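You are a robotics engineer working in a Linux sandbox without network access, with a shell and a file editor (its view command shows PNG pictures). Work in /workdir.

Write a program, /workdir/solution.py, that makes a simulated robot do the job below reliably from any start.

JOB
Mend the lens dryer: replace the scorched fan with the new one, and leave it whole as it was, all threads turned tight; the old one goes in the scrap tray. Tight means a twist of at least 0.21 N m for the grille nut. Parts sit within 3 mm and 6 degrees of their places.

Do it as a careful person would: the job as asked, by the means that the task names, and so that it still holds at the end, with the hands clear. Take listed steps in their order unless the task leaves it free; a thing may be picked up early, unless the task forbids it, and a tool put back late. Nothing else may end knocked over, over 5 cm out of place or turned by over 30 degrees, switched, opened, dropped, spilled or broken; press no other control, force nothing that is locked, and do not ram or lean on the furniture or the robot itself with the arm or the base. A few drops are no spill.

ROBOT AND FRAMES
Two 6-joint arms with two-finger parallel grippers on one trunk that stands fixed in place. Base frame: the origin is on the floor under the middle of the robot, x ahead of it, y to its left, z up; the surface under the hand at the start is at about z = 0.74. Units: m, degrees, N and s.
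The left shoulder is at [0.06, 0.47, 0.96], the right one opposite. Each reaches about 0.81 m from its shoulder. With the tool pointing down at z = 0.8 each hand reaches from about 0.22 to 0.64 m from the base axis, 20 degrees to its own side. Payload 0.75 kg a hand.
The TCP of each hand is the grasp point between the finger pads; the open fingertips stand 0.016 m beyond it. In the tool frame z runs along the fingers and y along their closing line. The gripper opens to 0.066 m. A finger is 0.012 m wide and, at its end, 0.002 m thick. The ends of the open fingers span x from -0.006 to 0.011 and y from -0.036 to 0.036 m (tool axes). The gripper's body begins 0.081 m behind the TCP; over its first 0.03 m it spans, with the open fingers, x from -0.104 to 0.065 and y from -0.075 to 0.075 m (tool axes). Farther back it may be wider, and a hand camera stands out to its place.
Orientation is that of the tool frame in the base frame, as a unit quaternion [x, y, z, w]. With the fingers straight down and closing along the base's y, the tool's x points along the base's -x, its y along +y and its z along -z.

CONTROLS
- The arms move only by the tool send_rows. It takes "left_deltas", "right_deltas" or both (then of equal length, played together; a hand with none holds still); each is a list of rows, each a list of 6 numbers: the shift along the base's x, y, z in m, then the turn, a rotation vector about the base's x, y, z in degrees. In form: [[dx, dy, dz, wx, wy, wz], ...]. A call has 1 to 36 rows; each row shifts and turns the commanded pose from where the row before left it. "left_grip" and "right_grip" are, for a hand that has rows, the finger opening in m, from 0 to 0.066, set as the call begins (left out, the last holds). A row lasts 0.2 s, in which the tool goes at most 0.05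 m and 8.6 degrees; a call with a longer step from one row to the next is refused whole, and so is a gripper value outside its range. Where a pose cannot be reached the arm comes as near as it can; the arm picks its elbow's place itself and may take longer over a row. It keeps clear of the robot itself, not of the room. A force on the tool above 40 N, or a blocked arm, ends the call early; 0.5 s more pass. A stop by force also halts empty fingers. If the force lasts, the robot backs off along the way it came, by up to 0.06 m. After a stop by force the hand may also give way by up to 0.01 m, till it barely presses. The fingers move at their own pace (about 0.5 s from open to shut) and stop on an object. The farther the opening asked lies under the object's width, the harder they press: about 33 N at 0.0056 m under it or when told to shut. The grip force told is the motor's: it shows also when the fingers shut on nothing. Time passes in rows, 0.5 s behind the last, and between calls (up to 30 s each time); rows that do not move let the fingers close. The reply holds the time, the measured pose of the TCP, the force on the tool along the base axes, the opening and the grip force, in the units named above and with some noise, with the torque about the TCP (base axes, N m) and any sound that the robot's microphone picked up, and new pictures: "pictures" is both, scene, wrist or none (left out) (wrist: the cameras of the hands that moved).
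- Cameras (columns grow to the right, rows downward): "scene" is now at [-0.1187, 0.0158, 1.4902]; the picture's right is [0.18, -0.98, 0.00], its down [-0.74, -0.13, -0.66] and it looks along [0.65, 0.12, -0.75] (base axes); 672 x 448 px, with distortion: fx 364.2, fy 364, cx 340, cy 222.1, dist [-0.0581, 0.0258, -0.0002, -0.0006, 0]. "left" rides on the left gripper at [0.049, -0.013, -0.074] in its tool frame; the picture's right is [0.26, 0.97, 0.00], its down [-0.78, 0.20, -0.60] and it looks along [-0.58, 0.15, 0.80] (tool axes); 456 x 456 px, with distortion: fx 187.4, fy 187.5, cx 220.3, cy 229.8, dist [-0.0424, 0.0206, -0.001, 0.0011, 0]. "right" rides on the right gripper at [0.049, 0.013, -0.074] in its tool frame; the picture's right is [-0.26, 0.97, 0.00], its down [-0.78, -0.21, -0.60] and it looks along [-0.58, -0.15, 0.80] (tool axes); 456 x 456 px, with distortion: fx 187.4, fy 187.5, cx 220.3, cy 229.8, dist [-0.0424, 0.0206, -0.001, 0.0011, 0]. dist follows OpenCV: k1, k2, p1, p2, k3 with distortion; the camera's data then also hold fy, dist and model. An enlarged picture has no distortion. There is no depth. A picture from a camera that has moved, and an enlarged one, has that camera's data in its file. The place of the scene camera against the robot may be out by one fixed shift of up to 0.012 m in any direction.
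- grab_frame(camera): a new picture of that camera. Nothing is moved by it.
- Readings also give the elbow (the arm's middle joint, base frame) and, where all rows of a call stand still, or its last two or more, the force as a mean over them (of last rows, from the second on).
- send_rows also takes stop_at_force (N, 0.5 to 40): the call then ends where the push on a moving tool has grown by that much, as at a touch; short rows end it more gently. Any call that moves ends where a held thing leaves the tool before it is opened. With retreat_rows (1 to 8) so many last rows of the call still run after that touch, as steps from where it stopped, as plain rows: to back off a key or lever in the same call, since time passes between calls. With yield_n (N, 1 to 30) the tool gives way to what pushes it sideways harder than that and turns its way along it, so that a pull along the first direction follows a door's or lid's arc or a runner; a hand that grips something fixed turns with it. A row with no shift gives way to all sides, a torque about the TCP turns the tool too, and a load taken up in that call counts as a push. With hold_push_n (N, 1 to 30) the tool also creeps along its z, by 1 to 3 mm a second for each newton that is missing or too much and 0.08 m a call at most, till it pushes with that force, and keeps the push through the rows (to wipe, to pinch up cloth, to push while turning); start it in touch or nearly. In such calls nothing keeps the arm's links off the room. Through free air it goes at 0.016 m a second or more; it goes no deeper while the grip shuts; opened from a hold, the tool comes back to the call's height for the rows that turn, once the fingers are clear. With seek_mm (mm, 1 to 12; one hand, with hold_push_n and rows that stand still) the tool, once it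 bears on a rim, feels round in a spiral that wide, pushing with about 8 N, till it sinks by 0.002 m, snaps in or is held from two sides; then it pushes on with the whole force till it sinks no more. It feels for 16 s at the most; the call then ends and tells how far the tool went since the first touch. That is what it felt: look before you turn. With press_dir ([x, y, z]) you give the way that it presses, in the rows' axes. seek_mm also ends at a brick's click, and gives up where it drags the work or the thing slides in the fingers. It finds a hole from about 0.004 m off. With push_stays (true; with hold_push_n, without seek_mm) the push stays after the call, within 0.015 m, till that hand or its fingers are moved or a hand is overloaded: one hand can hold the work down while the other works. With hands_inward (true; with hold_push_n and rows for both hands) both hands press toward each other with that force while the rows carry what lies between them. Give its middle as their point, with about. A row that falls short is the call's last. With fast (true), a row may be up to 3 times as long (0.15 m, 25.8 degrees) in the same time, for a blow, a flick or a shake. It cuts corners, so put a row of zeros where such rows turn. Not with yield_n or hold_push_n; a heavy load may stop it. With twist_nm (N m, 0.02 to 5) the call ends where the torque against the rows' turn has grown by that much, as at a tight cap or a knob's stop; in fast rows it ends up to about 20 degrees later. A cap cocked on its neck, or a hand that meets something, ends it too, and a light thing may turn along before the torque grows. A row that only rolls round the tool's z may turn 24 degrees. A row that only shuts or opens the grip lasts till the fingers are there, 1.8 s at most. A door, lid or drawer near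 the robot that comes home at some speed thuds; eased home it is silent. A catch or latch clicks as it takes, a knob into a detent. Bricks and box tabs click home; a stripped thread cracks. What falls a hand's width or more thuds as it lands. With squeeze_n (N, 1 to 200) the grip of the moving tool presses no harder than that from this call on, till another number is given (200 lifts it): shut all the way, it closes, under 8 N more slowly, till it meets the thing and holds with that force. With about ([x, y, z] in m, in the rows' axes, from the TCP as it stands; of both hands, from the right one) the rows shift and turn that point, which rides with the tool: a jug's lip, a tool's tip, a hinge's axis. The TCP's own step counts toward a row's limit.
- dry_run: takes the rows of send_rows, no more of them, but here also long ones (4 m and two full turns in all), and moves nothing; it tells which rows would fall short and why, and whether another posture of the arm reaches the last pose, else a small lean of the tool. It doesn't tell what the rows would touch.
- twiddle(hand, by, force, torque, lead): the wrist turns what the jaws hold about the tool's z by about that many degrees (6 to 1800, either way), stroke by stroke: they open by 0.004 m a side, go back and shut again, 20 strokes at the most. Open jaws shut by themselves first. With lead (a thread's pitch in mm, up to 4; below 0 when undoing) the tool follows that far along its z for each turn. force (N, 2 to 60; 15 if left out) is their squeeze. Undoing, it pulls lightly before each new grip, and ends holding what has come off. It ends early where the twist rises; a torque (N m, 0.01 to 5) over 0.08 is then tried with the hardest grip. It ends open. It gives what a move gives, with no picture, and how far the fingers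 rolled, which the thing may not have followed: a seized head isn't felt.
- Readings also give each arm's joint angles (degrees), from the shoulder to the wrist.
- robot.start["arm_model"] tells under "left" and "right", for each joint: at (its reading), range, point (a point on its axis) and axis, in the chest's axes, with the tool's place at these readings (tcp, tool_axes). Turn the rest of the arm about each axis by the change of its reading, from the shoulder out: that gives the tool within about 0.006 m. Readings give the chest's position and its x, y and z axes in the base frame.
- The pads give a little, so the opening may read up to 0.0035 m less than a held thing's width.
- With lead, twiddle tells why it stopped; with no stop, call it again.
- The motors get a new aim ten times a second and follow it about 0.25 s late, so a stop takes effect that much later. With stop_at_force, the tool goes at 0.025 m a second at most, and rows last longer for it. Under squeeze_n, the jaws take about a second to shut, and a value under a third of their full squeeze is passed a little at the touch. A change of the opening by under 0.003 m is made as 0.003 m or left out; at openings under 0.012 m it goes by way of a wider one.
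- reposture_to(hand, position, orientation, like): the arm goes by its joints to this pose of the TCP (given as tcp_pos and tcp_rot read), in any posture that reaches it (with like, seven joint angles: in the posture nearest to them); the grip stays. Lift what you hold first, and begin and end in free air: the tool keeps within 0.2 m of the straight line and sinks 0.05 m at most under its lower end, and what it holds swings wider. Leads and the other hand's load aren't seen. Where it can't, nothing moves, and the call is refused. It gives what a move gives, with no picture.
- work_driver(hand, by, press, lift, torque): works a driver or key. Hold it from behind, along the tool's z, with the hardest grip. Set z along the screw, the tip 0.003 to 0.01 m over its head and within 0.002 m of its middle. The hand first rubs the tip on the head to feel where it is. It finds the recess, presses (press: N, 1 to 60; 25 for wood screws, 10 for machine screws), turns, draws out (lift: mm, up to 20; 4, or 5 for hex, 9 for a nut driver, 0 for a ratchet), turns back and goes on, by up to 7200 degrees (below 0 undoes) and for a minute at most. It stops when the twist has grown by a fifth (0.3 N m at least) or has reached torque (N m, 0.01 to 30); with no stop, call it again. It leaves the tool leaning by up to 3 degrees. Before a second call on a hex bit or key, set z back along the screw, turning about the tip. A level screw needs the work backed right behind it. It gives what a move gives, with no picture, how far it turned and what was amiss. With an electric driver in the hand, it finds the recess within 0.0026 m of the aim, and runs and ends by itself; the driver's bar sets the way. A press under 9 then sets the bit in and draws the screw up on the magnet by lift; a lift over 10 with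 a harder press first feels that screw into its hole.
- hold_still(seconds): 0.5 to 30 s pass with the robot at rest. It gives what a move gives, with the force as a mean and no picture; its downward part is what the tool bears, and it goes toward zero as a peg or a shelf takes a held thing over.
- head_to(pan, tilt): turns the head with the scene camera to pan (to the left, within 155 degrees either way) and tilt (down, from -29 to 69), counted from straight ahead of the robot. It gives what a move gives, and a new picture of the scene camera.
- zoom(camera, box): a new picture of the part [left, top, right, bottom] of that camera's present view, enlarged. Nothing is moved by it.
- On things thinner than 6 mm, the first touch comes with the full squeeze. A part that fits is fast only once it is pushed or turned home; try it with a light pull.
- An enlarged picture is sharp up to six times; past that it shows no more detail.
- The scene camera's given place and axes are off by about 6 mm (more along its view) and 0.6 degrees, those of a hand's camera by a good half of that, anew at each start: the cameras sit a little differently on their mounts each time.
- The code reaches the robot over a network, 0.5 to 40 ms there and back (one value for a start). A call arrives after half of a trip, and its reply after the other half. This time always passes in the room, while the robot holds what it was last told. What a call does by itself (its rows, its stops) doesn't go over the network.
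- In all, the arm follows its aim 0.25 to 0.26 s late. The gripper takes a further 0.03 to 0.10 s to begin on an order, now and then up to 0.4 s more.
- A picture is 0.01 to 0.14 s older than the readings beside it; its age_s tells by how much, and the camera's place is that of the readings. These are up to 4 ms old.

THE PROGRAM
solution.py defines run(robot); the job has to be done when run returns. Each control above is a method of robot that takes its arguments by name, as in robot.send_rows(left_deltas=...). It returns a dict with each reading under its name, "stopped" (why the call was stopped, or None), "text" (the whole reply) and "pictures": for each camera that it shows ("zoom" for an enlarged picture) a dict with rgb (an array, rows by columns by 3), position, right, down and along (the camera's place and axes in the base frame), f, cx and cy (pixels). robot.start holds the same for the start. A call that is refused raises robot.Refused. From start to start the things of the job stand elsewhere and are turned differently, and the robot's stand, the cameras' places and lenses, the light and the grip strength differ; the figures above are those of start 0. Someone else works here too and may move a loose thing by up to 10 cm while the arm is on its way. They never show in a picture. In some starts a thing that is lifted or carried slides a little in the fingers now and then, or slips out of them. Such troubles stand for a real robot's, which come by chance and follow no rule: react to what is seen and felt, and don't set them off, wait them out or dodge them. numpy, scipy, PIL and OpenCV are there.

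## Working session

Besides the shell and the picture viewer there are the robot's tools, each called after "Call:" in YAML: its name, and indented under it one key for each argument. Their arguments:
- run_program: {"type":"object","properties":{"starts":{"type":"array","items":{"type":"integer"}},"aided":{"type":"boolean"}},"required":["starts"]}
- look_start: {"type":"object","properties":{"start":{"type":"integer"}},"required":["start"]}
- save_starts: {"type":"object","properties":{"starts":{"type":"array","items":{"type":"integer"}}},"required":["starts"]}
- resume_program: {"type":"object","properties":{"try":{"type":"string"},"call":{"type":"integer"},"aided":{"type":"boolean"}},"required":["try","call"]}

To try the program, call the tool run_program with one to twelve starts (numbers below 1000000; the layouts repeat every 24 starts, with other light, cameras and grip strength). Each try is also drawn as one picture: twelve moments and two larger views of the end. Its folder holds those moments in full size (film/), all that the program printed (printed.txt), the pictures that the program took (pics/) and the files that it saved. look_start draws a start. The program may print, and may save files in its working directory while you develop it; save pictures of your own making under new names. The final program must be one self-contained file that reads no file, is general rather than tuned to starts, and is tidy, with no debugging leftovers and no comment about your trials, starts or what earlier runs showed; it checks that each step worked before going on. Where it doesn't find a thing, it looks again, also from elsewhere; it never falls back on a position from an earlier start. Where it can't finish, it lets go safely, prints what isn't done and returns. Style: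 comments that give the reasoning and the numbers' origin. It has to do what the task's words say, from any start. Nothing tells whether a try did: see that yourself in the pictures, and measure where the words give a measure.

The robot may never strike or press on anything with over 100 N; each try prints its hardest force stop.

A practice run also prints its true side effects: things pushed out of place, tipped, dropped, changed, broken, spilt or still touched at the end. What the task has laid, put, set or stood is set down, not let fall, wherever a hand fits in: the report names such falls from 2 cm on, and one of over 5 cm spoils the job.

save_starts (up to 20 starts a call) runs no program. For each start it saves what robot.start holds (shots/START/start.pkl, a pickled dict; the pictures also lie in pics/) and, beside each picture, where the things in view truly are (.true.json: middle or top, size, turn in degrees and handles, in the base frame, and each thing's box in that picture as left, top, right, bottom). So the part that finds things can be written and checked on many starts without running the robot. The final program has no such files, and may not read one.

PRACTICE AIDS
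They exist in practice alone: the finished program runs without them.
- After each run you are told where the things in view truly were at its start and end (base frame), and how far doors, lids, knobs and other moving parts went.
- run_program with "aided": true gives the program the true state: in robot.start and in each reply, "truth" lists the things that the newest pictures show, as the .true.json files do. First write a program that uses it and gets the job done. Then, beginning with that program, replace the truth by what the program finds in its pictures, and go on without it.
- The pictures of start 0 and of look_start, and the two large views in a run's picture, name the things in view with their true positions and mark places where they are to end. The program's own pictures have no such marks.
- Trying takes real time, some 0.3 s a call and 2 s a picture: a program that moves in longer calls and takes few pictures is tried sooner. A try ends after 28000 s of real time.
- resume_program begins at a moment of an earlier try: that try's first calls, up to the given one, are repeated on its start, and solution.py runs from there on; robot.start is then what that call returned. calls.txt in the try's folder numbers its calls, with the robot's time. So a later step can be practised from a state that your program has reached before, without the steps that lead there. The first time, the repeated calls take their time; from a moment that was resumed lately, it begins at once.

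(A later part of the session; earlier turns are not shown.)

View /workdir/dev/m.png

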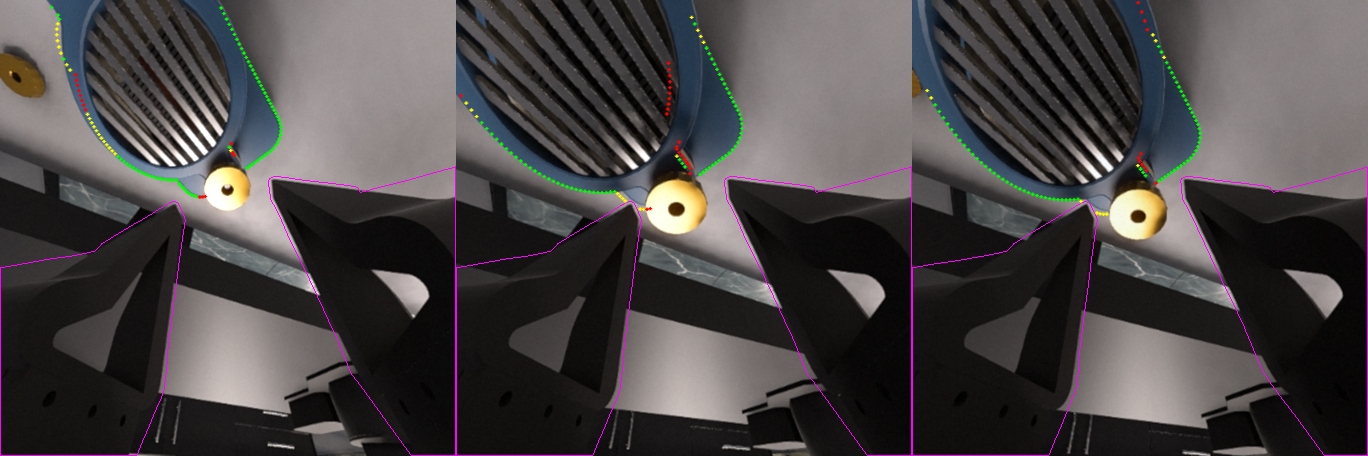

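```bash
cd /workdir/dev; ls -la; wc -l *.py; cat build.sh; cat vis.py
```

```text
total 11196
drwxr-xr-x 2 agent agent    4096 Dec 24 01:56 .
drwxr-xr-x 8 agent agent    4096 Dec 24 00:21 ..
-rw-r--r-- 1 agent agent   10305 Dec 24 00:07 006_start23.pkl
-rw-r--r-- 1 agent agent   10305 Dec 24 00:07 006_start5.pkl
-rw-r--r-- 1 agent agent     589 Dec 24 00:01 a1.py
-rw-r--r-- 1 agent agent    1464 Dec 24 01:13 a10.py
-rw-r--r-- 1 agent agent    1104 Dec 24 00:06 a2.py
-rw-r--r-- 1 agent agent    1273 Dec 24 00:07 a3.py
-rw-r--r-- 1 agent agent    3002 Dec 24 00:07 a4.py
-rw-r--r-- 1 agent agent    1830 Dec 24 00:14 a5.py
-rw-r--r-- 1 agent agent     536 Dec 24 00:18 a6.py
-rw-r--r-- 1 agent agent   32852 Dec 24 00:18 a7.pkl
-rw-r--r-- 1 agent agent    1695 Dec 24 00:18 a7.py
-rw-r--r-- 1 agent agent    1964 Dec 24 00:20 a8.py
-rw-r--r-- 1 agent agent    1606 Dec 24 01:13 a9.py
-rw-r--r-- 1 agent agent    1652 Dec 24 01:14 a9b.py
-rw-r--r-- 1 agent agent   12935 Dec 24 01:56 arm.py
-rw-r--r-- 1 agent agent    8831 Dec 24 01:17 arm_old.py
-rw-r--r-- 1 agent agent     468 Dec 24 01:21 b1.py
-rw-r--r-- 1 agent agent    1883 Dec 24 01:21 b2.py
-rw-r--r-- 1 agent agent     793 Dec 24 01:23 b3.py
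-rw-r--r-- 1 agent agent     806 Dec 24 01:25 b4.py
-rw-r--r-- 1 agent agent    1193 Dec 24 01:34 b5.py
-rw-r--r-- 1 agent agent    1374 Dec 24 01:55 b6.py
-rwxr-xr-x 1 agent agent     133 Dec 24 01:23 build.sh
-rw-r--r-- 1 agent agent     904 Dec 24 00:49 calls.py
-rw-r--r-- 1 agent agent    2029 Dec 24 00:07 dbg.py
-rw-r--r-- 1 agent agent    4410 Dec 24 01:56 devlib.py
-rw-r--r-- 1 agent agent    1170 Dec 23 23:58 e1.py
-rw-r--r-- 1 agent agent    1339 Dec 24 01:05 e10.py
-rw-r--r-- 1 agent agent    1327 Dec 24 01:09 e11.py
-rw-r--r-- 1 agent agent     335 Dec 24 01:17 e12.py
-rw-r--r-- 1 agent agent     840 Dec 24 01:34 e13.py
-rw-r--r-- 1 agent agent    1595 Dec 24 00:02 e2.py
-rw-r--r-- 1 agent agent    1944 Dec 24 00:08 e3.py
-rw-r--r-- 1 agent agent    1438 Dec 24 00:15 e4.py
-rw-r--r-- 1 agent agent    1744 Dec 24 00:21 e5.py
-rw-r--r-- 1 agent agent    1210 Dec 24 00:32 e6.py
-rw-r--r-- 1 agent agent    1126 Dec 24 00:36 e7.py
-rw-r--r-- 1 agent agent     949 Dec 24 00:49 e8.py
-rw-r--r-- 1 agent agent    1278 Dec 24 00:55 e9.py
-rw-r--r-- 1 agent agent     346 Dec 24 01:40 ed.py
-rw-r--r-- 1 agent agent    2521 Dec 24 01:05 elib.py
-rw-r--r-- 1 agent agent     800 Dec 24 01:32 jl.py
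-rw-r--r-- 1 agent agent   19836 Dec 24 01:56 job.py
-rw-r--r-- 1 agent agent    1540 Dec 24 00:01 kin.py
-rw-r--r-- 1 agent agent  812472 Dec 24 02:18 m.png
-rw-r--r-- 1 agent agent  249979 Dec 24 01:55 m1.png
-rw-r--r-- 1 agent agent  500094 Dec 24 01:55 m2.png
-rw-r--r-- 1 agent agent     571 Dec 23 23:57 mont.py
-rwxr-xr-x 1 agent agent     262 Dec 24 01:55 o.sh
-rw-r--r-- 1 agent agent     450 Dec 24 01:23 off.py
-rw-r--r-- 1 agent agent     577 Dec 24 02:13 r.py
-rw-r--r-- 1 agent agent 2362647 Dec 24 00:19 sc0.png
-rw-r--r-- 1 agent agent 2383968 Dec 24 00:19 sc1.png
-rw-r--r-- 1 agent agent 2313366 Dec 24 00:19 sc2.png
-rw-r--r-- 1 agent agent 2471496 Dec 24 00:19 sc3.png
-rw-r--r-- 1 agent agent     854 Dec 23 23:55 summ.py
-rw-r--r-- 1 agent agent    2913 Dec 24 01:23 table.py
-rw-r--r-- 1 agent agent     695 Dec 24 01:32 v.py
-rw-r--r-- 1 agent agent   20008 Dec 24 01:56 vis.py
-rw-r--r-- 1 agent agent   19360 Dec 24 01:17 vis_old.py
-rw-r--r-- 1 agent agent    1986 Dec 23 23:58 xlib.py
    14 a1.py
    25 a10.py
    20 a2.py
    23 a3.py
    50 a4.py
    35 a5.py
    11 a6.py
    29 a7.py
    36 a8.py
    20 a9.py
    17 a9b.py
   271 arm.py
   191 arm_old.py
    10 b1.py
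    28 b2.py
    19 b3.py
    18 b4.py
    19 b5.py
    20 b6.py
    11 calls.py
    37 dbg.py
    67 devlib.py
    24 e1.py
    20 e10.py
    20 e11.py
     7 e12.py
    15 e13.py
    33 e2.py
    36 e3.py
    30 e4.py
    30 e5.py
    26 e6.py
    20 e7.py
    15 e8.py
    22 e9.py
     9 ed.py
    42 elib.py
    12 jl.py
   431 job.py
    34 kin.py
    15 mont.py
    10 off.py
    11 r.py
    16 summ.py
    58 table.py
    10 v.py
   413 vis.py
   403 vis_old.py
    39 xlib.py
  2772 total
#!/bin/bash
cd /workdir/dev; cat vis.py arm.py table.py job.py devlib.py "$@" > ../solution.py; python3 -m py_compile ../solution.py
import cv2
import numpy as np
from scipy.optimize import least_squares
from scipy.spatial.transform import Rotation

MM = 0.001
DEG = np.pi / 180
UP = np.array([0.0, 0.0, 1.0])


def turn(rotvec):
    return cv2.Rodrigues(np.asarray(rotvec, float))[0]


def rotvec(R):
    return Rotation.from_matrix(R).as_rotvec()


def frame(p=(0, 0, 0), R=None, yaw=0.0):
    T = np.eye(4)
    T[:3, :3] = turn(UP * yaw) if R is None else R
    T[:3, 3] = p
    return T


def inv(T):
    return frame(-T[:3, :3].T @ T[:3, 3], T[:3, :3].T)


def apply(T, P):
    return np.asarray(P, float) @ T[:3, :3].T + T[:3, 3]


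def unit(v):
    return v / np.maximum(np.linalg.norm(v, axis=-1, keepdims=True), 1e-12)


class Shape:
    """A rectangle of half sides (a, b) about (x, 0), grown by the radius r."""

    def __init__(self, r, a=0.0, b=0.0, x=0.0):
        self.r, self.a, self.b, self.x = r * MM, a * MM, b * MM, x * MM

    def distance(self, P):
        d = np.abs(P[:, :2] - [self.x, 0]) - [self.a, self.b]
        return np.linalg.norm(np.maximum(d, 0), axis=1) + np.minimum(d.max(1), 0) - self.r

    def outline(self):
        length = 2 * np.pi * self.r + 4 * (self.a + self.b)
        step = np.clip(length / 130, 0.8 * MM, 3 * MM)
        corners = np.array([[1, 1], [-1, 1], [-1, -1], [1, -1], [1, 1]]) * [self.a, self.b]
        points, normals = [], []
        for k in range(4):
            n = max(2, round(self.r * np.pi / 2 / step))
            m = round(np.linalg.norm(corners[k + 1] - corners[k]) / step)
            angles = np.r_[k + (np.arange(n) + 0.5) / n, np.full(m, k + 1)] * np.pi / 2
            along = np.r_[np.zeros(n), (np.arange(m) + 0.5) / max(m, 1)]
            normals.append(np.c_[np.cos(angles), np.sin(angles)])
            points.append(corners[k] + np.outer(along, corners[k + 1] - corners[k]))
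        normals = np.vstack(normals)
        return np.vstack(points) + self.r * normals + [self.x, 0], normals

    def crossing(self, origin, rays):
        """Ray lengths at which the rays enter and leave the upright prism over the shape."""
        o, d = origin[:2] - [self.x, 0], rays[:, :2] + 1e-12
        enter, leave = np.full(len(d), np.inf), np.full(len(d), -np.inf)
        spans = []
        for corner in {(i * self.a, j * self.b) for i in (-1, 1) for j in (-1, 1)}:
            e = o - corner
            dd, de = (d * d).sum(1), d @ e
            root = de * de - dd * (e @ e - self.r ** 2)
            half = np.sign(root) * np.sqrt(np.abs(root))
            spans.append(((-de - half) / dd, (-de + half) / dd))
        for half in ([self.a + self.r, self.b], [self.a, self.b + self.r]):
            if min(half) > 0:
                t0, t1 = (-np.array(half) - o) / d, (np.array(half) - o) / d
                spans.append((np.minimum(t0, t1).max(1), np.maximum(t0, t1).min(1)))
        for t0, t1 in spans:
            enter = np.where(t0 < t1, np.minimum(enter, t0), enter)
            leave = np.where(t0 < t1, np.maximum(leave, t1), leave)
        return enter, leave


class Solid:
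    """An upright prism of one colour: a union of shapes, less holes, with rounded edges."""

    def __init__(self, colour, z0, z1, shapes, holes=(), edge=0.0, sharp=True):
        self.colour, self.z0, self.z1 = COLOUR_NAMES.index(colour), z0 * MM, z1 * MM
        self.shapes, self.holes, self.edge = shapes, holes, edge * MM
        self.rims = []
        for shape in shapes if sharp else ():
            P, N = shape.outline()
            free = np.ones(len(P), bool)
            for other in shapes:
                if other is not shape:
                    free &= other.distance(P) > 3 * MM
            self.rims.append((P, N, free))
        for hole in holes if sharp else ():
            P, N = hole.outline()
            self.rims.append((P, -N, np.ones(len(P), bool)))

    def distance(self, P):
        """How far points lie beside or above the solid."""
        beside = np.min([shape.distance(P) for shape in self.shapes], 0)
        return np.max([beside, P[:, 2] - self.z1] + [-hole.distance(P) for hole in self.holes], 0)

    def contour(self, eye):
        """Points of the outline as seen from the eye, with the surface normals there."""
        points, normals = [np.zeros((0, 3))], [np.zeros((0, 3))]
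        tags = [np.zeros(0, int)]
        for k, (P, N, free) in enumerate(self.rims):
            N = np.c_[N, np.zeros(len(N))]
            for z, sign in ((self.z1 - self.edge, 1), (self.z0 + self.edge, -1)):
                core = np.c_[P, np.full(len(P), z)] - self.edge * N
                side, face = ((eye - core) * N).sum(1), sign * (eye[2] - z)
                grazed = free & (side * face < 0) & (sign > 0 or k < len(self.shapes))
                normal = unit(abs(face) * N + np.outer(np.abs(side), sign * UP))[grazed]
                points.append(core[grazed] + self.edge * normal)
                normals.append(normal)
                tags.append(np.full(len(normal), 3 * k + (sign < 0)))
            side = ((eye[:2] - P) * N[:, :2]).sum(1)
            count = int((self.z1 - self.z0 - 2 * self.edge) / (1.2 * MM))
            if k < len(self.shapes) and count:
                for i in np.flatnonzero(free & (side * np.roll(side, -1) < 0)):
                    i = min(i, (i + 1) % len(P), key=lambda j: abs(side[j]))
                    z = np.linspace(self.z0 + self.edge, self.z1 - self.edge, count + 2)[1:-1]
                    points.append(np.c_[np.tile(P[i], (count, 1)), z])
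                    normals.append(np.tile(N[i], (count, 1)))
                    tags.append(np.full(count, 3 * k + 2))
        self.tags = np.concatenate(tags)
        return np.vstack(points), np.vstack(normals)

    def depth(self, eye, rays):
        """Ray lengths to the first hit; rounding takes 0.55 of its radius off a sharp edge."""
        t0 = (self.z0 + 0.55 * self.edge - eye[2]) / (rays[:, 2] + 1e-12)
        t1 = (self.z1 - 0.55 * self.edge - eye[2]) / (rays[:, 2] + 1e-12)
        holes = [hole.crossing(eye, rays) for hole in self.holes]
        best = np.full(len(rays), np.inf)
        for shape in self.shapes:
            enter, leave = shape.crossing(eye, rays)
            enter, leave = np.maximum(enter, np.minimum(t0, t1)), np.minimum(leave, np.maximum(t0, t1))
            for h0, h1 in holes:
                enter = np.where((h0 < enter) & (enter < h1), h1, enter)
            best = np.where((enter < leave) & (enter > 0), np.minimum(best, enter), best)
        return best


# log brightness, red-blue and green chroma, each with its spread
COLOURS = {
    "table": ((0.0, 0.0, 0.0), (0.35, 0.035, 0.04)),
    "blue": ((-0.5, -0.17, 0.0), (0.4, 0.065, 0.05)),
    "cream": ((0.15, 0.065, 0.03), (0.3, 0.045, 0.05)),
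    "black": ((-1.3, -0.03, 0.0), (0.4, 0.06, 0.06)),
    "brass": ((-0.65, 0.3, 0.11), (0.45, 0.11, 0.09)),
    "yellow": ((-0.3, 0.42, 0.23), (0.45, 0.1, 0.1)),
    "brown": ((-1.2, 0.16, -0.01), (0.45, 0.07, 0.06)),
    "steel": ((-0.6, 0.0, 0.0), (0.55, 0.06, 0.05)),
    "red": ((-0.7, 0.5, -0.45), (0.35, 0.15, 0.15)),
}
COLOUR_NAMES = list(COLOURS)
COLOUR_MEAN, COLOUR_SPREAD = np.array(list(COLOURS.values())).transpose(1, 0, 2)

PLATE = [Shape(46.2), Shape(12, a=60)]
BASE = [Solid("blue", 3, 40, [Shape(20, a=62, b=36)], edge=3),
        Solid("black", 40, 40.2, [Shape(35)]),
        Solid("table", 40, 40.4, [Shape(18.4)]),
        Solid("steel", 40, 60, [Shape(3)], sharp=False),
        Solid("steel", 40, 111, [Shape(3, x=-60), Shape(3, x=60)], sharp=False)]
SHROUD = [Solid("black", 0, 28, PLATE, edge=1)]
HEATER = [Solid("cream", 0, 15, PLATE, [Shape(0.5, a=24, b=24)], edge=1),
          Solid("steel", 2, 13, [Shape(0.5, a=24, b=24)], sharp=False)]
GRILLE = [Solid("blue", 0, 15, PLATE, [Shape(37)], edge=1.5),
          Solid("steel", 2, 10, [Shape(37)], sharp=False)]
NUT = [Solid("brass", 3, 15, [Shape(14.2)], edge=0.6), Solid("brass", 0, 3, [Shape(9)], sharp=False)]
NEW_FAN, OLD_FAN = ([Solid(colour, 0, 3, [Shape(33)]), Solid(colour, 3, 25, [Shape(9)], sharp=False)]
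                    for colour in ("yellow", "brown"))
TRAY = [Solid("red", 0, 25, [Shape(10, a=55, b=45)], [Shape(7, a=55, b=45)], edge=1),
        Solid("red", 0, 4, [Shape(8, a=55, b=45)], sharp=False)]


class Picture:
    def __init__(self, data, white=(1, 1, 1)):
        self.rgb = data["rgb"]
        self.height, self.width = self.rgb.shape[:2]
        self.f = np.array([data["f"], data.get("fy", data["f"])])
        self.centre = np.array([data["cx"], data["cy"]])
        self.dist = np.array(data.get("dist", np.zeros(5)), float)
        axes = np.array([data["right"], data["down"], data["along"]]).T
        self.told = frame(data["position"], Rotation.from_matrix(axes).as_matrix())
        self.smooth = cv2.GaussianBlur(self.rgb.astype(np.float32) / np.float32(white), (0, 0), 0.7)
        self.tones = tones(self.smooth)
        self.hidden = np.zeros((self.height, self.width), np.uint8)

    def project(self, P):
        x, y = (P[..., :2] / np.maximum(P[..., 2:], 1e-3)).T
        k1, k2, p1, p2, k3 = self.dist
        r2 = np.minimum(x * x + y * y, 4.0)
        gain = 1 + r2 * (k1 + r2 * (k2 + r2 * k3))
        return np.array([x * gain + 2 * p1 * x * y + p2 * (r2 + 2 * x * x),
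                         y * gain + p1 * (r2 + 2 * y * y) + 2 * p2 * x * y]).T * self.f + self.centre

    def rays(self, uv):
        flat = (np.reshape(uv, (-1, 1, 2)) - self.centre) / self.f
        flat = cv2.undistortPoints(flat, np.eye(3), self.dist)[:, 0]
        return unit(np.c_[flat, np.ones(len(flat))])

    def sample(self, image, uv):
        return cv2.remap(image, uv.astype(np.float32), None, cv2.INTER_LINEAR,
                         borderMode=cv2.BORDER_REPLICATE)

    def shows(self, uv):
        inside = ((uv > 2) & (uv < [self.width - 3, self.height - 3])).all(-1)
        u, v = np.where(inside[..., None], uv + 0.5, 0).astype(int).T
        return inside & (self.hidden[v, u].T == 0)


def tones(rgb):
    r, g, b = rgb[..., 0], rgb[..., 1], rgb[..., 2]
    total = r + g + b + 30
    return np.stack([np.log(total), (r - b) / total, (2 * g - r - b) / total], -1)


def first_hit(bodies, rays):
    depth, colour = np.full(len(rays), np.inf), np.zeros(len(rays), int)
    for solids, T in bodies:
        eye, local = inv(T)[:3, 3], rays @ T[:3, :3]
        for solid in solids:
            d = solid.depth(eye, local)
            colour[d < depth] = solid.colour
            depth = np.minimum(depth, d)
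    return depth, colour


class Edges:
    """The colour edges that some bodies should show in a picture; poses are in the camera frame."""

    def __init__(self, picture, bodies, others):
        P, N, inner, tags = [], [], [], []
        for i, (solids, T) in enumerate(bodies):
            for j, solid in enumerate(solids):
                points, normals = solid.contour(inv(T)[:3, 3])
                P.append(apply(T, points))
                N.append(normals @ T[:3, :3].T)
                inner.append(np.full(len(points), solid.colour))
                tags.append(solid.tags + 100 * j + 1000 * i)
        P, N, inner, tags = np.vstack(P), np.vstack(N), np.concatenate(inner), np.concatenate(tags)
        reach = np.linalg.norm(P, axis=1)
        aside = N * np.maximum(0.6 * MM, 2 * reach / picture.f[0])[:, None]
        d_in, c_in = first_hit(bodies + others, unit(P - aside))
        _, outer = first_hit(bodies + others, unit(P + aside))
        _, beyond = first_hit(bodies + others, unit(P + 1.8 * aside))
        uv = picture.project(P)
        keep = ((c_in == inner) & (outer != inner) & (outer == beyond) & (d_in > reach - 45 * MM)
                & (P[:, 2] > 0.02) & picture.shows(uv))
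        along = unit(picture.project(P + 1e-4 * np.cross(unit(P), N)) - uv)
        normal = np.c_[along[:, 1], -along[:, 0]]
        self.P, self.uv, self.normal = P[keep], uv[keep], normal[keep]
        self.inner, self.outer, self.tags = inner[keep], outer[keep], tags[keep]

    def likeness(self, inside, outside):
        """How well tones on the two sides (edges by candidates by 3) suit each edge, from 0 to 1."""
        m0, m1 = COLOUR_MEAN[self.inner, None], COLOUR_MEAN[self.outer, None]
        s0, s1 = COLOUR_SPREAD[self.inner, None], COLOUR_SPREAD[self.outer, None]
        both = np.hypot(s0, s1)
        step, due = (outside - inside) / both, (m1 - m0) / both
        misfit = ((((inside - m0) / s0)[..., 1:] ** 2).sum(-1) + (((outside - m1) / s1)[..., 1:] ** 2).sum(-1)
                  + (step - due)[..., 0] ** 2)
        contrast = np.clip(2 * (step * due).sum(-1) / (due * due).sum(-1) - 0.4, 0, 1)
        return contrast * np.exp(-0.5 * np.maximum(misfit - 5, 0) / 2)

    def best_shift(self, picture, radius):
        step = max(2.0, radius / 14)
        grid = np.arange(-radius, radius + 1, step)
        shifts = np.stack(np.meshgrid(grid, grid), -1).reshape(-1, 2)
        aside = (1.5 + 0.7 * step) * self.normal
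        score = self.likeness(picture.sample(picture.tones, (self.uv - aside)[:, None] + shifts),
                              picture.sample(picture.tones, (self.uv + aside)[:, None] + shifts)).mean(0)
        best = np.argmax(score * (1 - 0.15 * (shifts ** 2).sum(1) / radius ** 2))
        return shifts[best], score[best]

    def measure(self, picture, radius):
        """Each edge's offset along its normal in pixels, and how surely it was found."""
        s = np.arange(-radius - 3, radius + 4)
        line = self.uv[:, None] + s[:, None] * self.normal[:, None]
        rgb = picture.sample(picture.smooth, line)
        tone = tones(rgb)
        likeness = self.likeness(tone[:, :-6], tone[:, 6:])
        free = picture.shows(line)
        likeness *= free[:, :-6] & free[:, 6:]
        jump = rgb[:, 6:] - rgb[:, :-6]
        slope = ((rgb[:, 4:-2] - rgb[:, 2:-4]) * unit(jump)).sum(-1)
        score = likeness * np.sqrt(np.maximum(slope, 0)) * (1 - 0.4 * (s[3:-3] / radius) ** 2)
        rows, k = np.arange(len(rgb)), score.argmax(1)
        window = rgb[rows[:, None], k[:, None] + np.arange(7)]
        rise = np.diff((window * unit(jump[rows, k])[:, None]).sum(-1), axis=1)
        rise = np.maximum(rise - 0.25 * rise.max(1, keepdims=True), 1e-9)
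        offset = s[k + 3] + (rise * (np.arange(6) - 2.5)).sum(1) / rise.sum(1)
        return offset, likeness[rows, k] * (slope[rows, k] > 4)


class Fit:
    pass


def fit(picture, parts, guess, spread, others=(), radius=12, pivot=(0, 0, 0)):
    """Pose in the camera frame of a rigid group of parts, by pulling its edges onto the picture's."""
    others = list(others)
    result = Fit()
    prior = np.diag(1 / np.asarray(spread, float) ** 2) if np.ndim(spread) == 1 else np.linalg.inv(spread)
    T = guess.copy()
    result.T, result.share, result.count, result.cov = T, 0.0, 0, np.linalg.inv(prior)
    for stage, reach in enumerate(([0] if radius > 12 else []) + [12, 8, 5, 3, 3][(radius < 8) * 2:]):
        edges = Edges(picture, [(solids, T @ place) for solids, place in parts], others)
        if len(edges.P) < 8:
            return result
        if reach:
            offset, sure = edges.measure(picture, reach)
        else:
            offset, sure = edges.normal @ edges.best_shift(picture, radius)[0], np.ones(len(edges.P))
        local = apply(inv(T), edges.P)
        scale = max(0.7, reach / 4) if reach else 6.0
        for _ in range(4):
            P = apply(T, local)
            uv = picture.project(P)
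            miss = offset - ((uv - edges.uv) * edges.normal).sum(1)
            pull = np.stack([((picture.project(P + 1e-5 * axis) - uv) * edges.normal).sum(1) / 1e-5
                             for axis in guess[:3, :3].T], 1)
            arm = (P - apply(T, pivot)) @ guess[:3, :3]
            J = np.c_[pull, np.cross(arm, pull)]
            weight = sure / (2.5 * scale) ** 2
            if reach:
                weight = weight / (1 + (miss / (scale * (3 if _ == 0 else 1.5))) ** 2) ** 2
            away = np.r_[(apply(T, pivot) - apply(guess, pivot)) @ guess[:3, :3],
                         rotvec(guess[:3, :3].T @ T[:3, :3])]
            H = J.T @ (J * weight[:, None]) + prior
            d = np.linalg.solve(H, J.T @ (weight * miss) - prior @ away)
            R = turn(guess[:3, :3] @ d[3:]) @ T[:3, :3]
            T = frame(apply(T, pivot) + guess[:3, :3] @ d[:3] - R @ pivot, R)
    good = (sure > 0.3) & (np.abs(miss) < 1.5)
    result.T, result.share, result.count, result.cov = T, good.mean(), good.sum(), np.linalg.inv(H)
    result.edges, result.miss, result.sure, result.good = edges, miss, sure, good
    return result


def white_point(rgb):
    pixels = cv2.blur(rgb, (5, 5))[::4, ::4].reshape(-1, 3).astype(float)
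    total = pixels.sum(1)
    pixels = pixels[(total > np.percentile(total, 60)) & (pixels.max(1) < 250)]
    white = np.median(pixels / pixels.mean(1, keepdims=True), axis=0)
    return white / white.mean()


FINGER = np.array([[15.73, 17.65, -20], [8.61, 1.96, 16], [8.61, -0.1, 16], [-1.23, -0.1, 16], [-21.6, 5.59, -40]]) * MM


def finger_edges(width):
    points, ahead, sides = [], [], []
    for side in (-1, 1):
        corners = (FINGER + [0, width / 2, 0]) * [1, side, 1]
        for a, b, count in ((0, 1, 24), (2, 3, 8), (3, 4, 32)):
            share = np.linspace(0.1, 0.9, count)[:, None]
            points.append(corners[a] + share * (corners[b] - corners[a]))
            ahead.append(points[-1] + 0.01 * side * (corners[b] - corners[a]))
    return np.vstack(points), np.vstack(ahead)


def fit_mount(shots, told):
    """The camera's pose in the tool frame, from the dark fingers' outline in (picture, opening) shots."""
    def seen(picture, width, mount):
        uv, ahead = (picture.project(apply(inv(mount), P)) for P in finger_edges(width))
        along = unit(ahead - uv)
        return uv, np.c_[-along[:, 1], along[:, 0]]

    picture, width = shots[0]
    grid = np.arange(-12, 12.1, 1.2) * MM
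    shifts = np.stack(np.meshgrid(grid, grid, grid), -1).reshape(-1, 3)
    P = apply(inv(told), finger_edges(width)[0][::2, None] - shifts)
    uv, normal = picture.project(P), 2.5 * seen(picture, width, told)[1][::2, None]
    light = picture.tones[..., 0]
    score = np.clip(picture.sample(light, uv + normal) - picture.sample(light, uv - normal), 0, 0.8).mean(0)
    x = np.r_[shifts[score.argmax()], np.zeros(3)]
    mount = lambda x: frame(told[:3, 3] + x[:3], turn(x[3:]) @ told[:3, :3])
    for reach in (8, 4, 3):
        found = []
        for picture, width in shots:
            uv, normal = seen(picture, width, mount(x))
            s = np.arange(-reach - 2, reach + 3)
            light = picture.sample(picture.smooth, uv[:, None] + s[:, None] * normal[:, None]).sum(-1)
            rise = light[:, 2:] - light[:, :-2]
            rows, k = np.arange(len(uv)), rise[:, 1:-1].argmax(1) + 1
            a, b, c = rise[rows, k - 1], rise[rows, k], rise[rows, k + 1]
            offset = s[k + 1] + np.clip((a - c) / (2 * (a - 2 * b + c) - 1e-6), -1, 1)
            found.append((uv + offset[:, None] * normal, normal, (b > 40) & picture.shows(uv)))

        def misses(x):
            out = [((seen(*shot, mount(x))[0] - uv) * normal).sum(1)[ok] for shot, (uv, normal, ok) in zip(shots, found)]
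            return np.concatenate(out + [x[:3] / (4 * MM), x[3:] / (0.35 * DEG)])
        result = least_squares(misses, x, loss="cauchy", x_scale=MM)
        x = result.x
    return mount(x), (np.abs(result.fun) < 1).sum()


FINGER_SHADE = np.vstack([np.array([[-23, 9, -68], [20, 60, -75], [34, 60, -48], [34, 22, -48], [20, 12, -30]]) * MM, FINGER,
                          np.array([[-26, 6, -52]]) * MM])


def hide_fingers(picture, mount, width):
    for side in (-1, 1):
        corners = (FINGER_SHADE + [0, width / 2, 0]) * [1, side, 1]
        outline = np.linspace(corners, np.roll(corners, -1, 0), 6, axis=1).reshape(-1, 3)
        uv = np.round(picture.project(apply(inv(mount), outline))).astype(np.int32)
        cv2.fillPoly(picture.hidden, [uv], 1)
        cv2.polylines(picture.hidden, [uv], True, 1, 5)
```

```bash
cd /workdir/dev; cat arm.py; cat table.py
```

```text
def tool_down(heading):
    """Tool axes with the fingers down and the hand camera looking along the heading."""
    return turn(UP * heading) @ np.diag([-1.0, 1.0, -1.0])


def heading_of(v):
    return np.arctan2(v[1], v[0])


def wrap(angle):
    return (angle + np.pi) % (2 * np.pi) - np.pi


def raised(T, dz):
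    return frame(UP * dz) @ T


def between(A, B, share):
    return frame(A[:3, 3] + share * (B[:3, 3] - A[:3, 3]), turn(share * rotvec(B[:3, :3] @ A[:3, :3].T)) @ A[:3, :3])


def easing(seconds):
    """The share of the way done after each row of 0.2 s, slower at both ends."""
    count = int(np.ceil(seconds / 0.2)) + 1
    pace = np.minimum(np.minimum(np.arange(count), np.arange(count)[::-1]) + 1, 2.5)
    return np.cumsum(pace) / pace.sum()


class Trouble(Exception):
    """A step did not come off; the job looks at the table afresh and goes on from what it finds."""


class Arm:
    JOINTS = [0, 1, 3, 4, 5, 6]
    HAND, REACH = 0.2, 0.601
    SLACK = np.array([0.1, 0.25, 0.25, 0.15, 0.3, 0.3]) * DEG

    def __init__(self, robot, side):
        self.robot, self.side = robot, side
        model, chest = robot.start["arm_model"][side], np.array(robot.start["chest position"])
        self.rest = np.array(model["at"])[self.JOINTS] * DEG
        self.limits = np.array(model["range"])[self.JOINTS] * DEG
        self.points = np.array(model["point"])[self.JOINTS] + chest
        self.axes = unit(np.array(model["axis"])[self.JOINTS])
        self.tool = frame(model["tcp"] + chest, Rotation.from_matrix(np.transpose(model["tool_axes"])).as_matrix())
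        self.shoulder = self.points[1]
        self.shift, self.skew, self.bias = np.zeros(3), np.eye(3), np.zeros(6)
        self.read(robot.start)
        self.forget()
        self.parked, self.corrections = False, {}
        data = robot.start["pictures"][side]
        self.white = white_point(data["rgb"])
        picture = Picture(data, self.white)
        self.mount = fit_mount([(picture, self.width)], inv(self.pose) @ picture.told)[0]

    def shot(self):
        """A picture of the hand's camera, and that camera's pose."""
        picture = Picture(self.robot.grab_frame(camera=self.side)["pictures"][self.side], self.white)
        hide_fingers(picture, self.mount, self.width)
        return picture, self.pose @ self.mount

    def chain(self, q):
        """The tool's pose as it would be read at these joint angles, and each joint's axis and point."""
        T, axes, points = np.eye(4), [], []
        for axis, point, angle in zip(self.axes, self.points, q - self.rest):
            axes.append(T[:3, :3] @ axis)
            points.append(apply(T, point))
            R = turn(axis * angle)
            T = T @ frame(point - R @ point, R)
        return T @ self.tool, np.array(axes), np.array(points)

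    def jacobian(self, q, point=(0, 0, 0)):
        T, axes, points = self.chain(q)
        return T, np.vstack([np.cross(axes, apply(T, point) - points).T, axes.T])

    def solve(self, goal, q):
        for _ in range(40):
            T, J = self.jacobian(q)
            miss = np.r_[goal[:3, 3] - T[:3, 3], rotvec(goal[:3, :3] @ T[:3, :3].T)]
            if np.abs(miss).max() < 1e-6:
                return q
            step = np.linalg.solve(J.T @ J + 1e-8 * np.eye(6), J.T @ miss)
            q = q + step / max(1, np.abs(step).max() / 0.3)
        raise Trouble(f"the {self.side} hand does not reach {goal[:3, 3].round(3)}")

    def sag(self, q):
        T, axes, points = self.chain(q)
        torque = np.zeros(6)
        for joints, mass, at in ((2, 0.17, points[2]), (3, 0.69, points[4]), (6, 0.7, apply(T, [0, 0, -0.1]))):
            torque[:joints] += (np.cross(at - points, -9.81 * mass * UP) * axes).sum(1)[:joints]
        return torque * [0, 0.003, 0.0022, 0.008, 0.011, 0]

    def friction(self, q):
        """How far an aim has to lead each joint to move it; that grows with the joint's load."""
        return np.array([0.27, 0.08, 0.15, 0.15, 0, 0.23]) * DEG + np.abs(self.sag(q)) * [0, 0.56, 0.75, 0, 0, 0]

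    def read(self, reply):
        self.reply = reply
        value = lambda name: np.array(reply[f"{self.side}_{name}"])
        q = value("joint angles")[self.JOINTS] * DEG
        T, J = self.jacobian(q)
        miss = np.r_[value("tcp_pos") - T[:3, 3], rotvec(Rotation.from_quat(value("tcp_rot")).as_matrix() @ T[:3, :3].T)]
        weight = 1 / np.repeat([0.12 * MM, 0.06 * DEG], 3)
        A = J * weight[:, None]
        self.q = q + np.linalg.solve(A.T @ A + np.eye(6) / (0.035 * DEG) ** 2, A.T @ (weight * miss))
        self.force, self.torque, self.width = value("contact_force"), value("torque"), float(value("width"))

    @property
    def pose(self):
        T = self.chain(self.q)[0]
        return frame(T[:3, 3] + self.shift, self.skew @ T[:3, :3])

    def correct(self, pose):
        T = self.chain(self.q)[0]
        self.shift, self.skew = pose[:3, 3] - T[:3, 3], pose[:3, :3] @ T[:3, :3].T

    def joints_for(self, pose, near):
        return self.solve(frame(pose[:3, 3] - self.shift, self.skew.T @ pose[:3, :3]), near)

    def send(self, rows, grip=None, **options):
        options[f"{self.side}_deltas"] = (np.array(rows) / [1, 1, 1, DEG, DEG, DEG]).tolist()
        if grip is not None:
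            options[f"{self.side}_grip"] = float(grip)
        self.read(self.robot.send_rows(**options))
        return self.reply["stopped"]

    def play(self, aims, **options):
        poses = [self.chain(aim)[0] for aim in [self.aim] + aims]
        rows = []
        for A, B in zip(poses, poses[1:]):
            row = np.r_[B[:3, 3] - A[:3, 3], rotvec(B[:3, :3] @ A[:3, :3].T)]
            pieces = 1 + int(max(np.linalg.norm(row[:3]) / 0.049, np.linalg.norm(row[3:]) / (8.5 * DEG)))
            rows += [row / pieces] * pieces
        self.aim = aims[-1]
        for k in range(0, len(rows), 36):
            if self.send(rows[k:k + 36], **options):
                self.forget()
                return self.reply["stopped"]

    def forget(self):
        self.aim, self.wound = self.q - self.sag(self.q), np.zeros(6)

    def wind(self):
        """How far the aim leads each joint. In free air friction bounds that, which mends a lost aim."""
        lead = self.aim - self.q + self.sag(self.q)
        bound = self.friction(self.q) + self.SLACK
        wind = np.clip(lead - self.bias, -bound, bound)
        self.bias = lead - wind
        return wind

    def relax(self, **options):
        """Take the lead out of the aim, so that the hand neither creeps on nor drags what it is about to grip."""
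        self.wound = np.zeros(6)
        return self.play([self.aim - self.wind() * [1, 1, 1, 0, 0, 0]], **options)

    def anchor(self):
        T = self.chain(self.aim)[0]
        self.read(self.robot.reposture_to(hand=self.side, position=T[:3, 3].tolist(),
                                          orientation=Rotation.from_matrix(T[:3, :3]).as_quat().tolist(),
                                          like=np.insert(self.aim / DEG, 2, 0).tolist()))

    def roll(self, angle, rise=0.0, step=15 * DEG, **options):
        """Turn the wrist's last joint alone, anticlockwise as seen from above."""
        axis = -self.chain(self.aim)[0][:3, 2]
        return self.nudge(self.skew.T @ UP * rise, axis * angle, int(np.ceil(abs(angle) / step)), **options)

    def follow(self, path, **options):
        wind, aims = self.wind(), []
        for before, q in zip([self.q] + path, path):
            wind = np.clip(wind + 2.5 * (q - before), -self.friction(q), self.friction(q))
            aims.append(q - self.sag(q) + self.bias + wind)
        self.wound = wind
        return self.play(aims, **options)

    def slide(self, rise, speed=0.025, **options):
        """Straight up or down with no regard to where the hand has got to: for a hand that a stud guides."""
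        count = int(np.ceil(abs(rise) / speed / 0.2))
        before, aims = self.q, [self.aim]
        for k in range(1, count + 1):
            q = self.joints_for(raised(self.pose, rise * k / count), before)
            wound = np.clip(self.wound + 2.5 * (q - before), -self.friction(q), self.friction(q))
            aims.append(aims[-1] + q - before - self.sag(q) + self.sag(before) + wound - self.wound)
            before, self.wound = q, wound
        return self.play(aims[1:], **options)

    def move(self, goal, speed=0.1, **options):
        """A straight line to the goal, easing in and out."""
        start = self.pose
        seconds = max(np.linalg.norm(goal[:3, 3] - start[:3, 3]) / speed,
                      np.linalg.norm(rotvec(goal[:3, :3] @ start[:3, :3].T)) / (35 * DEG))
        path = [self.q]
        for share in easing(seconds):
            path.append(self.joints_for(self.eased(between(start, goal, share)), path[-1]))
        return self.follow(path[1:], **options)

    def stretch(self, pose):
        """How far the wrist's centre would lie beyond the arm's reach."""
        wrist = pose[:3, 3] - self.shift - self.HAND * self.skew.T @ pose[:3, 2]
        return np.linalg.norm(wrist - self.shoulder) - self.REACH

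    def facing(self, point):
        return heading_of(point - self.shoulder)

    def eased(self, pose):
        """The pose, leant outward about the TCP as far as it takes to reach it."""
        lean = turn(turn(UP * self.facing(pose[:3, 3])) @ [0, -0.5 * DEG, 0])
        for _ in range(90):
            if self.stretch(pose) < 0:
                break
            pose = frame(pose[:3, 3], lean @ pose[:3, :3])
        return pose

    def polar(self, pose):
        """Bearing, radius and height about the shoulder; then roll and lean, counted from that bearing."""
        offset, bearing = pose[:3, 3] - self.shoulder, self.facing(pose[:3, 3])
        R = turn(-UP * bearing) @ pose[:3, :3]
        lean = unit(np.cross(R[:, 2], UP)) * np.arccos(np.clip(-R[2, 2], -1, 1))
        return np.r_[bearing, np.hypot(*offset[:2]), pose[2, 3], heading_of(-turn(-lean) @ R[:, 0]), lean[:2]]

    def travel(self, goal, level, **options):
        """Up to the level, round the shoulder and down again: the wrist never passes the end of its roll."""
        first, last = self.polar(self.pose), self.polar(goal)
        corners = np.array([first, first, last, last])
        corners[1:3, 2] = np.maximum(corners[1:3, 2], level)
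        path = [self.q]
        for a, b in zip(corners, corners[1:]):
            seconds = (np.abs(b - a) / [30 * DEG, 0.2, 0.15, 36 * DEG, 20 * DEG, 20 * DEG]).max()
            for share in easing(seconds) if seconds else ():
                bearing, radius, z, roll, *lean = a + share * (b - a)
                pose = frame(self.shoulder * [1, 1, 0], yaw=bearing) @ frame([radius, 0, z], turn(lean + [0]) @ tool_down(roll))
                path.append(self.joints_for(self.eased(pose), path[-1]))
        return self.follow(path[1:], **options)

    def nudge(self, shift=(0, 0, 0), spin=(0, 0, 0), rows=1, **options):
        """Shift and turn the aim itself: for moves in touch with something."""
        row = np.r_[shift, spin] / rows
        for _ in range(rows):
            T = self.chain(self.aim)[0]
            self.aim = self.solve(frame(T[:3, 3] + row[:3], turn(row[3:]) @ T[:3, :3]), self.aim)
        if self.send([row] * rows, **options):
            self.forget()
        return self.reply["stopped"]

    def steer(self, goal, point, sink=0.0, **options):
        """Bring a point of the tool over its place in the goal, by the nearly frictionless wrist alone."""
        pose, J = self.pose, self.jacobian(self.q, point)[1]
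        miss = np.r_[self.skew.T @ (apply(goal, point) - apply(pose, point)) * [1, 1, 0], rotvec(goal[:3, :3] @ pose[:3, :3].T)]
        step = np.r_[0, 0, 0, np.linalg.solve(J[np.ix_([0, 1, 5], [3, 4, 5])], miss[[0, 1, 5]])]
        step += np.linalg.solve(J, np.r_[self.skew.T @ UP * -sink, 0, 0, 0])
        wind, friction = self.wind(), self.friction(self.q)
        bound = np.maximum(friction, np.abs(wind))
        lead = np.where(friction > 0, np.clip(wind + 2.5 * step, -bound, bound) - wind, 0)
        self.wound = np.clip(wind + lead, -friction, friction)
        return self.play([self.aim + step + lead], **options)

    def settle(self, goal, point, tolerance):
        """Bring a point of the tool to its place in the goal, in free air. It tells whether the air was free."""
        for _ in range(8):
            if self.force[2] > 10:
                return False
            pose = self.pose
            miss, spin = apply(goal, point) - apply(pose, point), rotvec(goal[:3, :3] @ pose[:3, :3].T)
            if np.linalg.norm(miss[:2]) > 3.5 * MM or abs(miss[2]) > 1.8 * MM or np.linalg.norm(spin[:2]) > 1.2 * DEG:
                self.move(goal, 0.03)
            elif np.linalg.norm(miss[:2]) > tolerance or abs(spin[2]) > tolerance / 0.1:
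                self.steer(goal, point)
            else:
                break
        return True


TABLE = 0.74
CELL = 2.5 * MM
CELLS = np.stack(np.meshgrid(np.arange(0.1, 0.8, CELL), np.arange(-0.55, 0.62, CELL), [TABLE], indexing="ij"), -1)[:, :, 0]


def top_view(picture, camera, height=0.0):
    """The tones over the table as seen from above, with the brightness counted from the table's."""
    uv = picture.project(apply(inv(camera), CELLS + height * UP))
    view, shown = picture.sample(picture.tones, uv), picture.shows(uv)
    view[..., 0] -= np.percentile(view[shown, 0], 60)
    return view, shown


def blobs(picture, camera, solid, count=5):
    """The places on the table that look most like a patch of the solid's colour and size."""
    view, shown = top_view(picture, camera, (solid.z0 + solid.z1) / 2)
    misfit = (((view - COLOUR_MEAN[solid.colour]) / COLOUR_SPREAD[solid.colour]) ** 2).sum(-1)
    like = np.exp(-np.maximum(misfit - 3, 0)) * shown
    radius = (solid.shapes[0].r + solid.shapes[0].b) / CELL
    score = cv2.GaussianBlur(like, (0, 0), 0.6 * radius) - cv2.GaussianBlur(like, (0, 0), 1.5 * radius)
    peaks = (score > 0.05) & (score == cv2.dilate(score, np.ones((int(radius) | 1,) * 2)))
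    return CELLS[peaks][np.argsort(-score[peaks])[:count]]


def room_in(mask):
    """Each cell's distance from the mask's border: above 0 inside, below 0 outside."""
    inside, outside = (cv2.distanceTransform(np.uint8(m), cv2.DIST_L2, 5) for m in (mask, ~mask))
    return np.clip(inside - outside, -400, 400) * CELL


def lookup(grid, points):
    index = np.round((points[..., :2] - CELLS[0, 0, :2]) / CELL).astype(int)
    index = np.clip(index, 0, np.array(grid.shape) - 1)
    return grid[index[..., 0], index[..., 1]]


def hulls(mask):
    filled = np.zeros(mask.shape, np.uint8)
    for contour in cv2.findContours(np.uint8(mask), cv2.RETR_EXTERNAL, cv2.CHAIN_APPROX_SIMPLE)[0]:
        cv2.fillConvexPoly(filled, cv2.convexHull(contour), 1)
    return filled > 0


def map_table(picture, camera, bodies):
    """Two maps: the room on the bare table, and the distance from whatever stands on it besides the bodies."""
    view, shown = top_view(picture, camera)
    slope = np.hypot(*np.gradient(cv2.GaussianBlur(view[..., 0], (0, 0), 1.0)))
    plain = shown & (slope < 0.025) & (view[..., 0] > -0.6) & (np.hypot(view[..., 1], view[..., 2]) < 0.06)
    _, labels, sizes, _ = cv2.connectedComponentsWithStats(np.uint8(room_in(plain) > 15 * MM))
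    bare = room_in((labels > 0) & (sizes[labels, cv2.CC_STAT_AREA] * CELL ** 2 > 0.02)) > -15 * MM
    rays = unit(apply(inv(camera), CELLS[::2, ::2]))
    depth, _ = first_hit([(solids, inv(camera) @ T) for solids, T in bodies], rays.reshape(-1, 3))
    known = cv2.resize(np.uint8(np.isfinite(depth)).reshape(rays.shape[:2]), bare.shape[::-1]) > 0
    strange = hulls(bare) & ~bare & (room_in(known) < -20 * MM)
    strange = hulls(room_in(room_in(strange) > 20 * MM) > -20 * MM)
    return room_in(bare), room_in(~strange)
```

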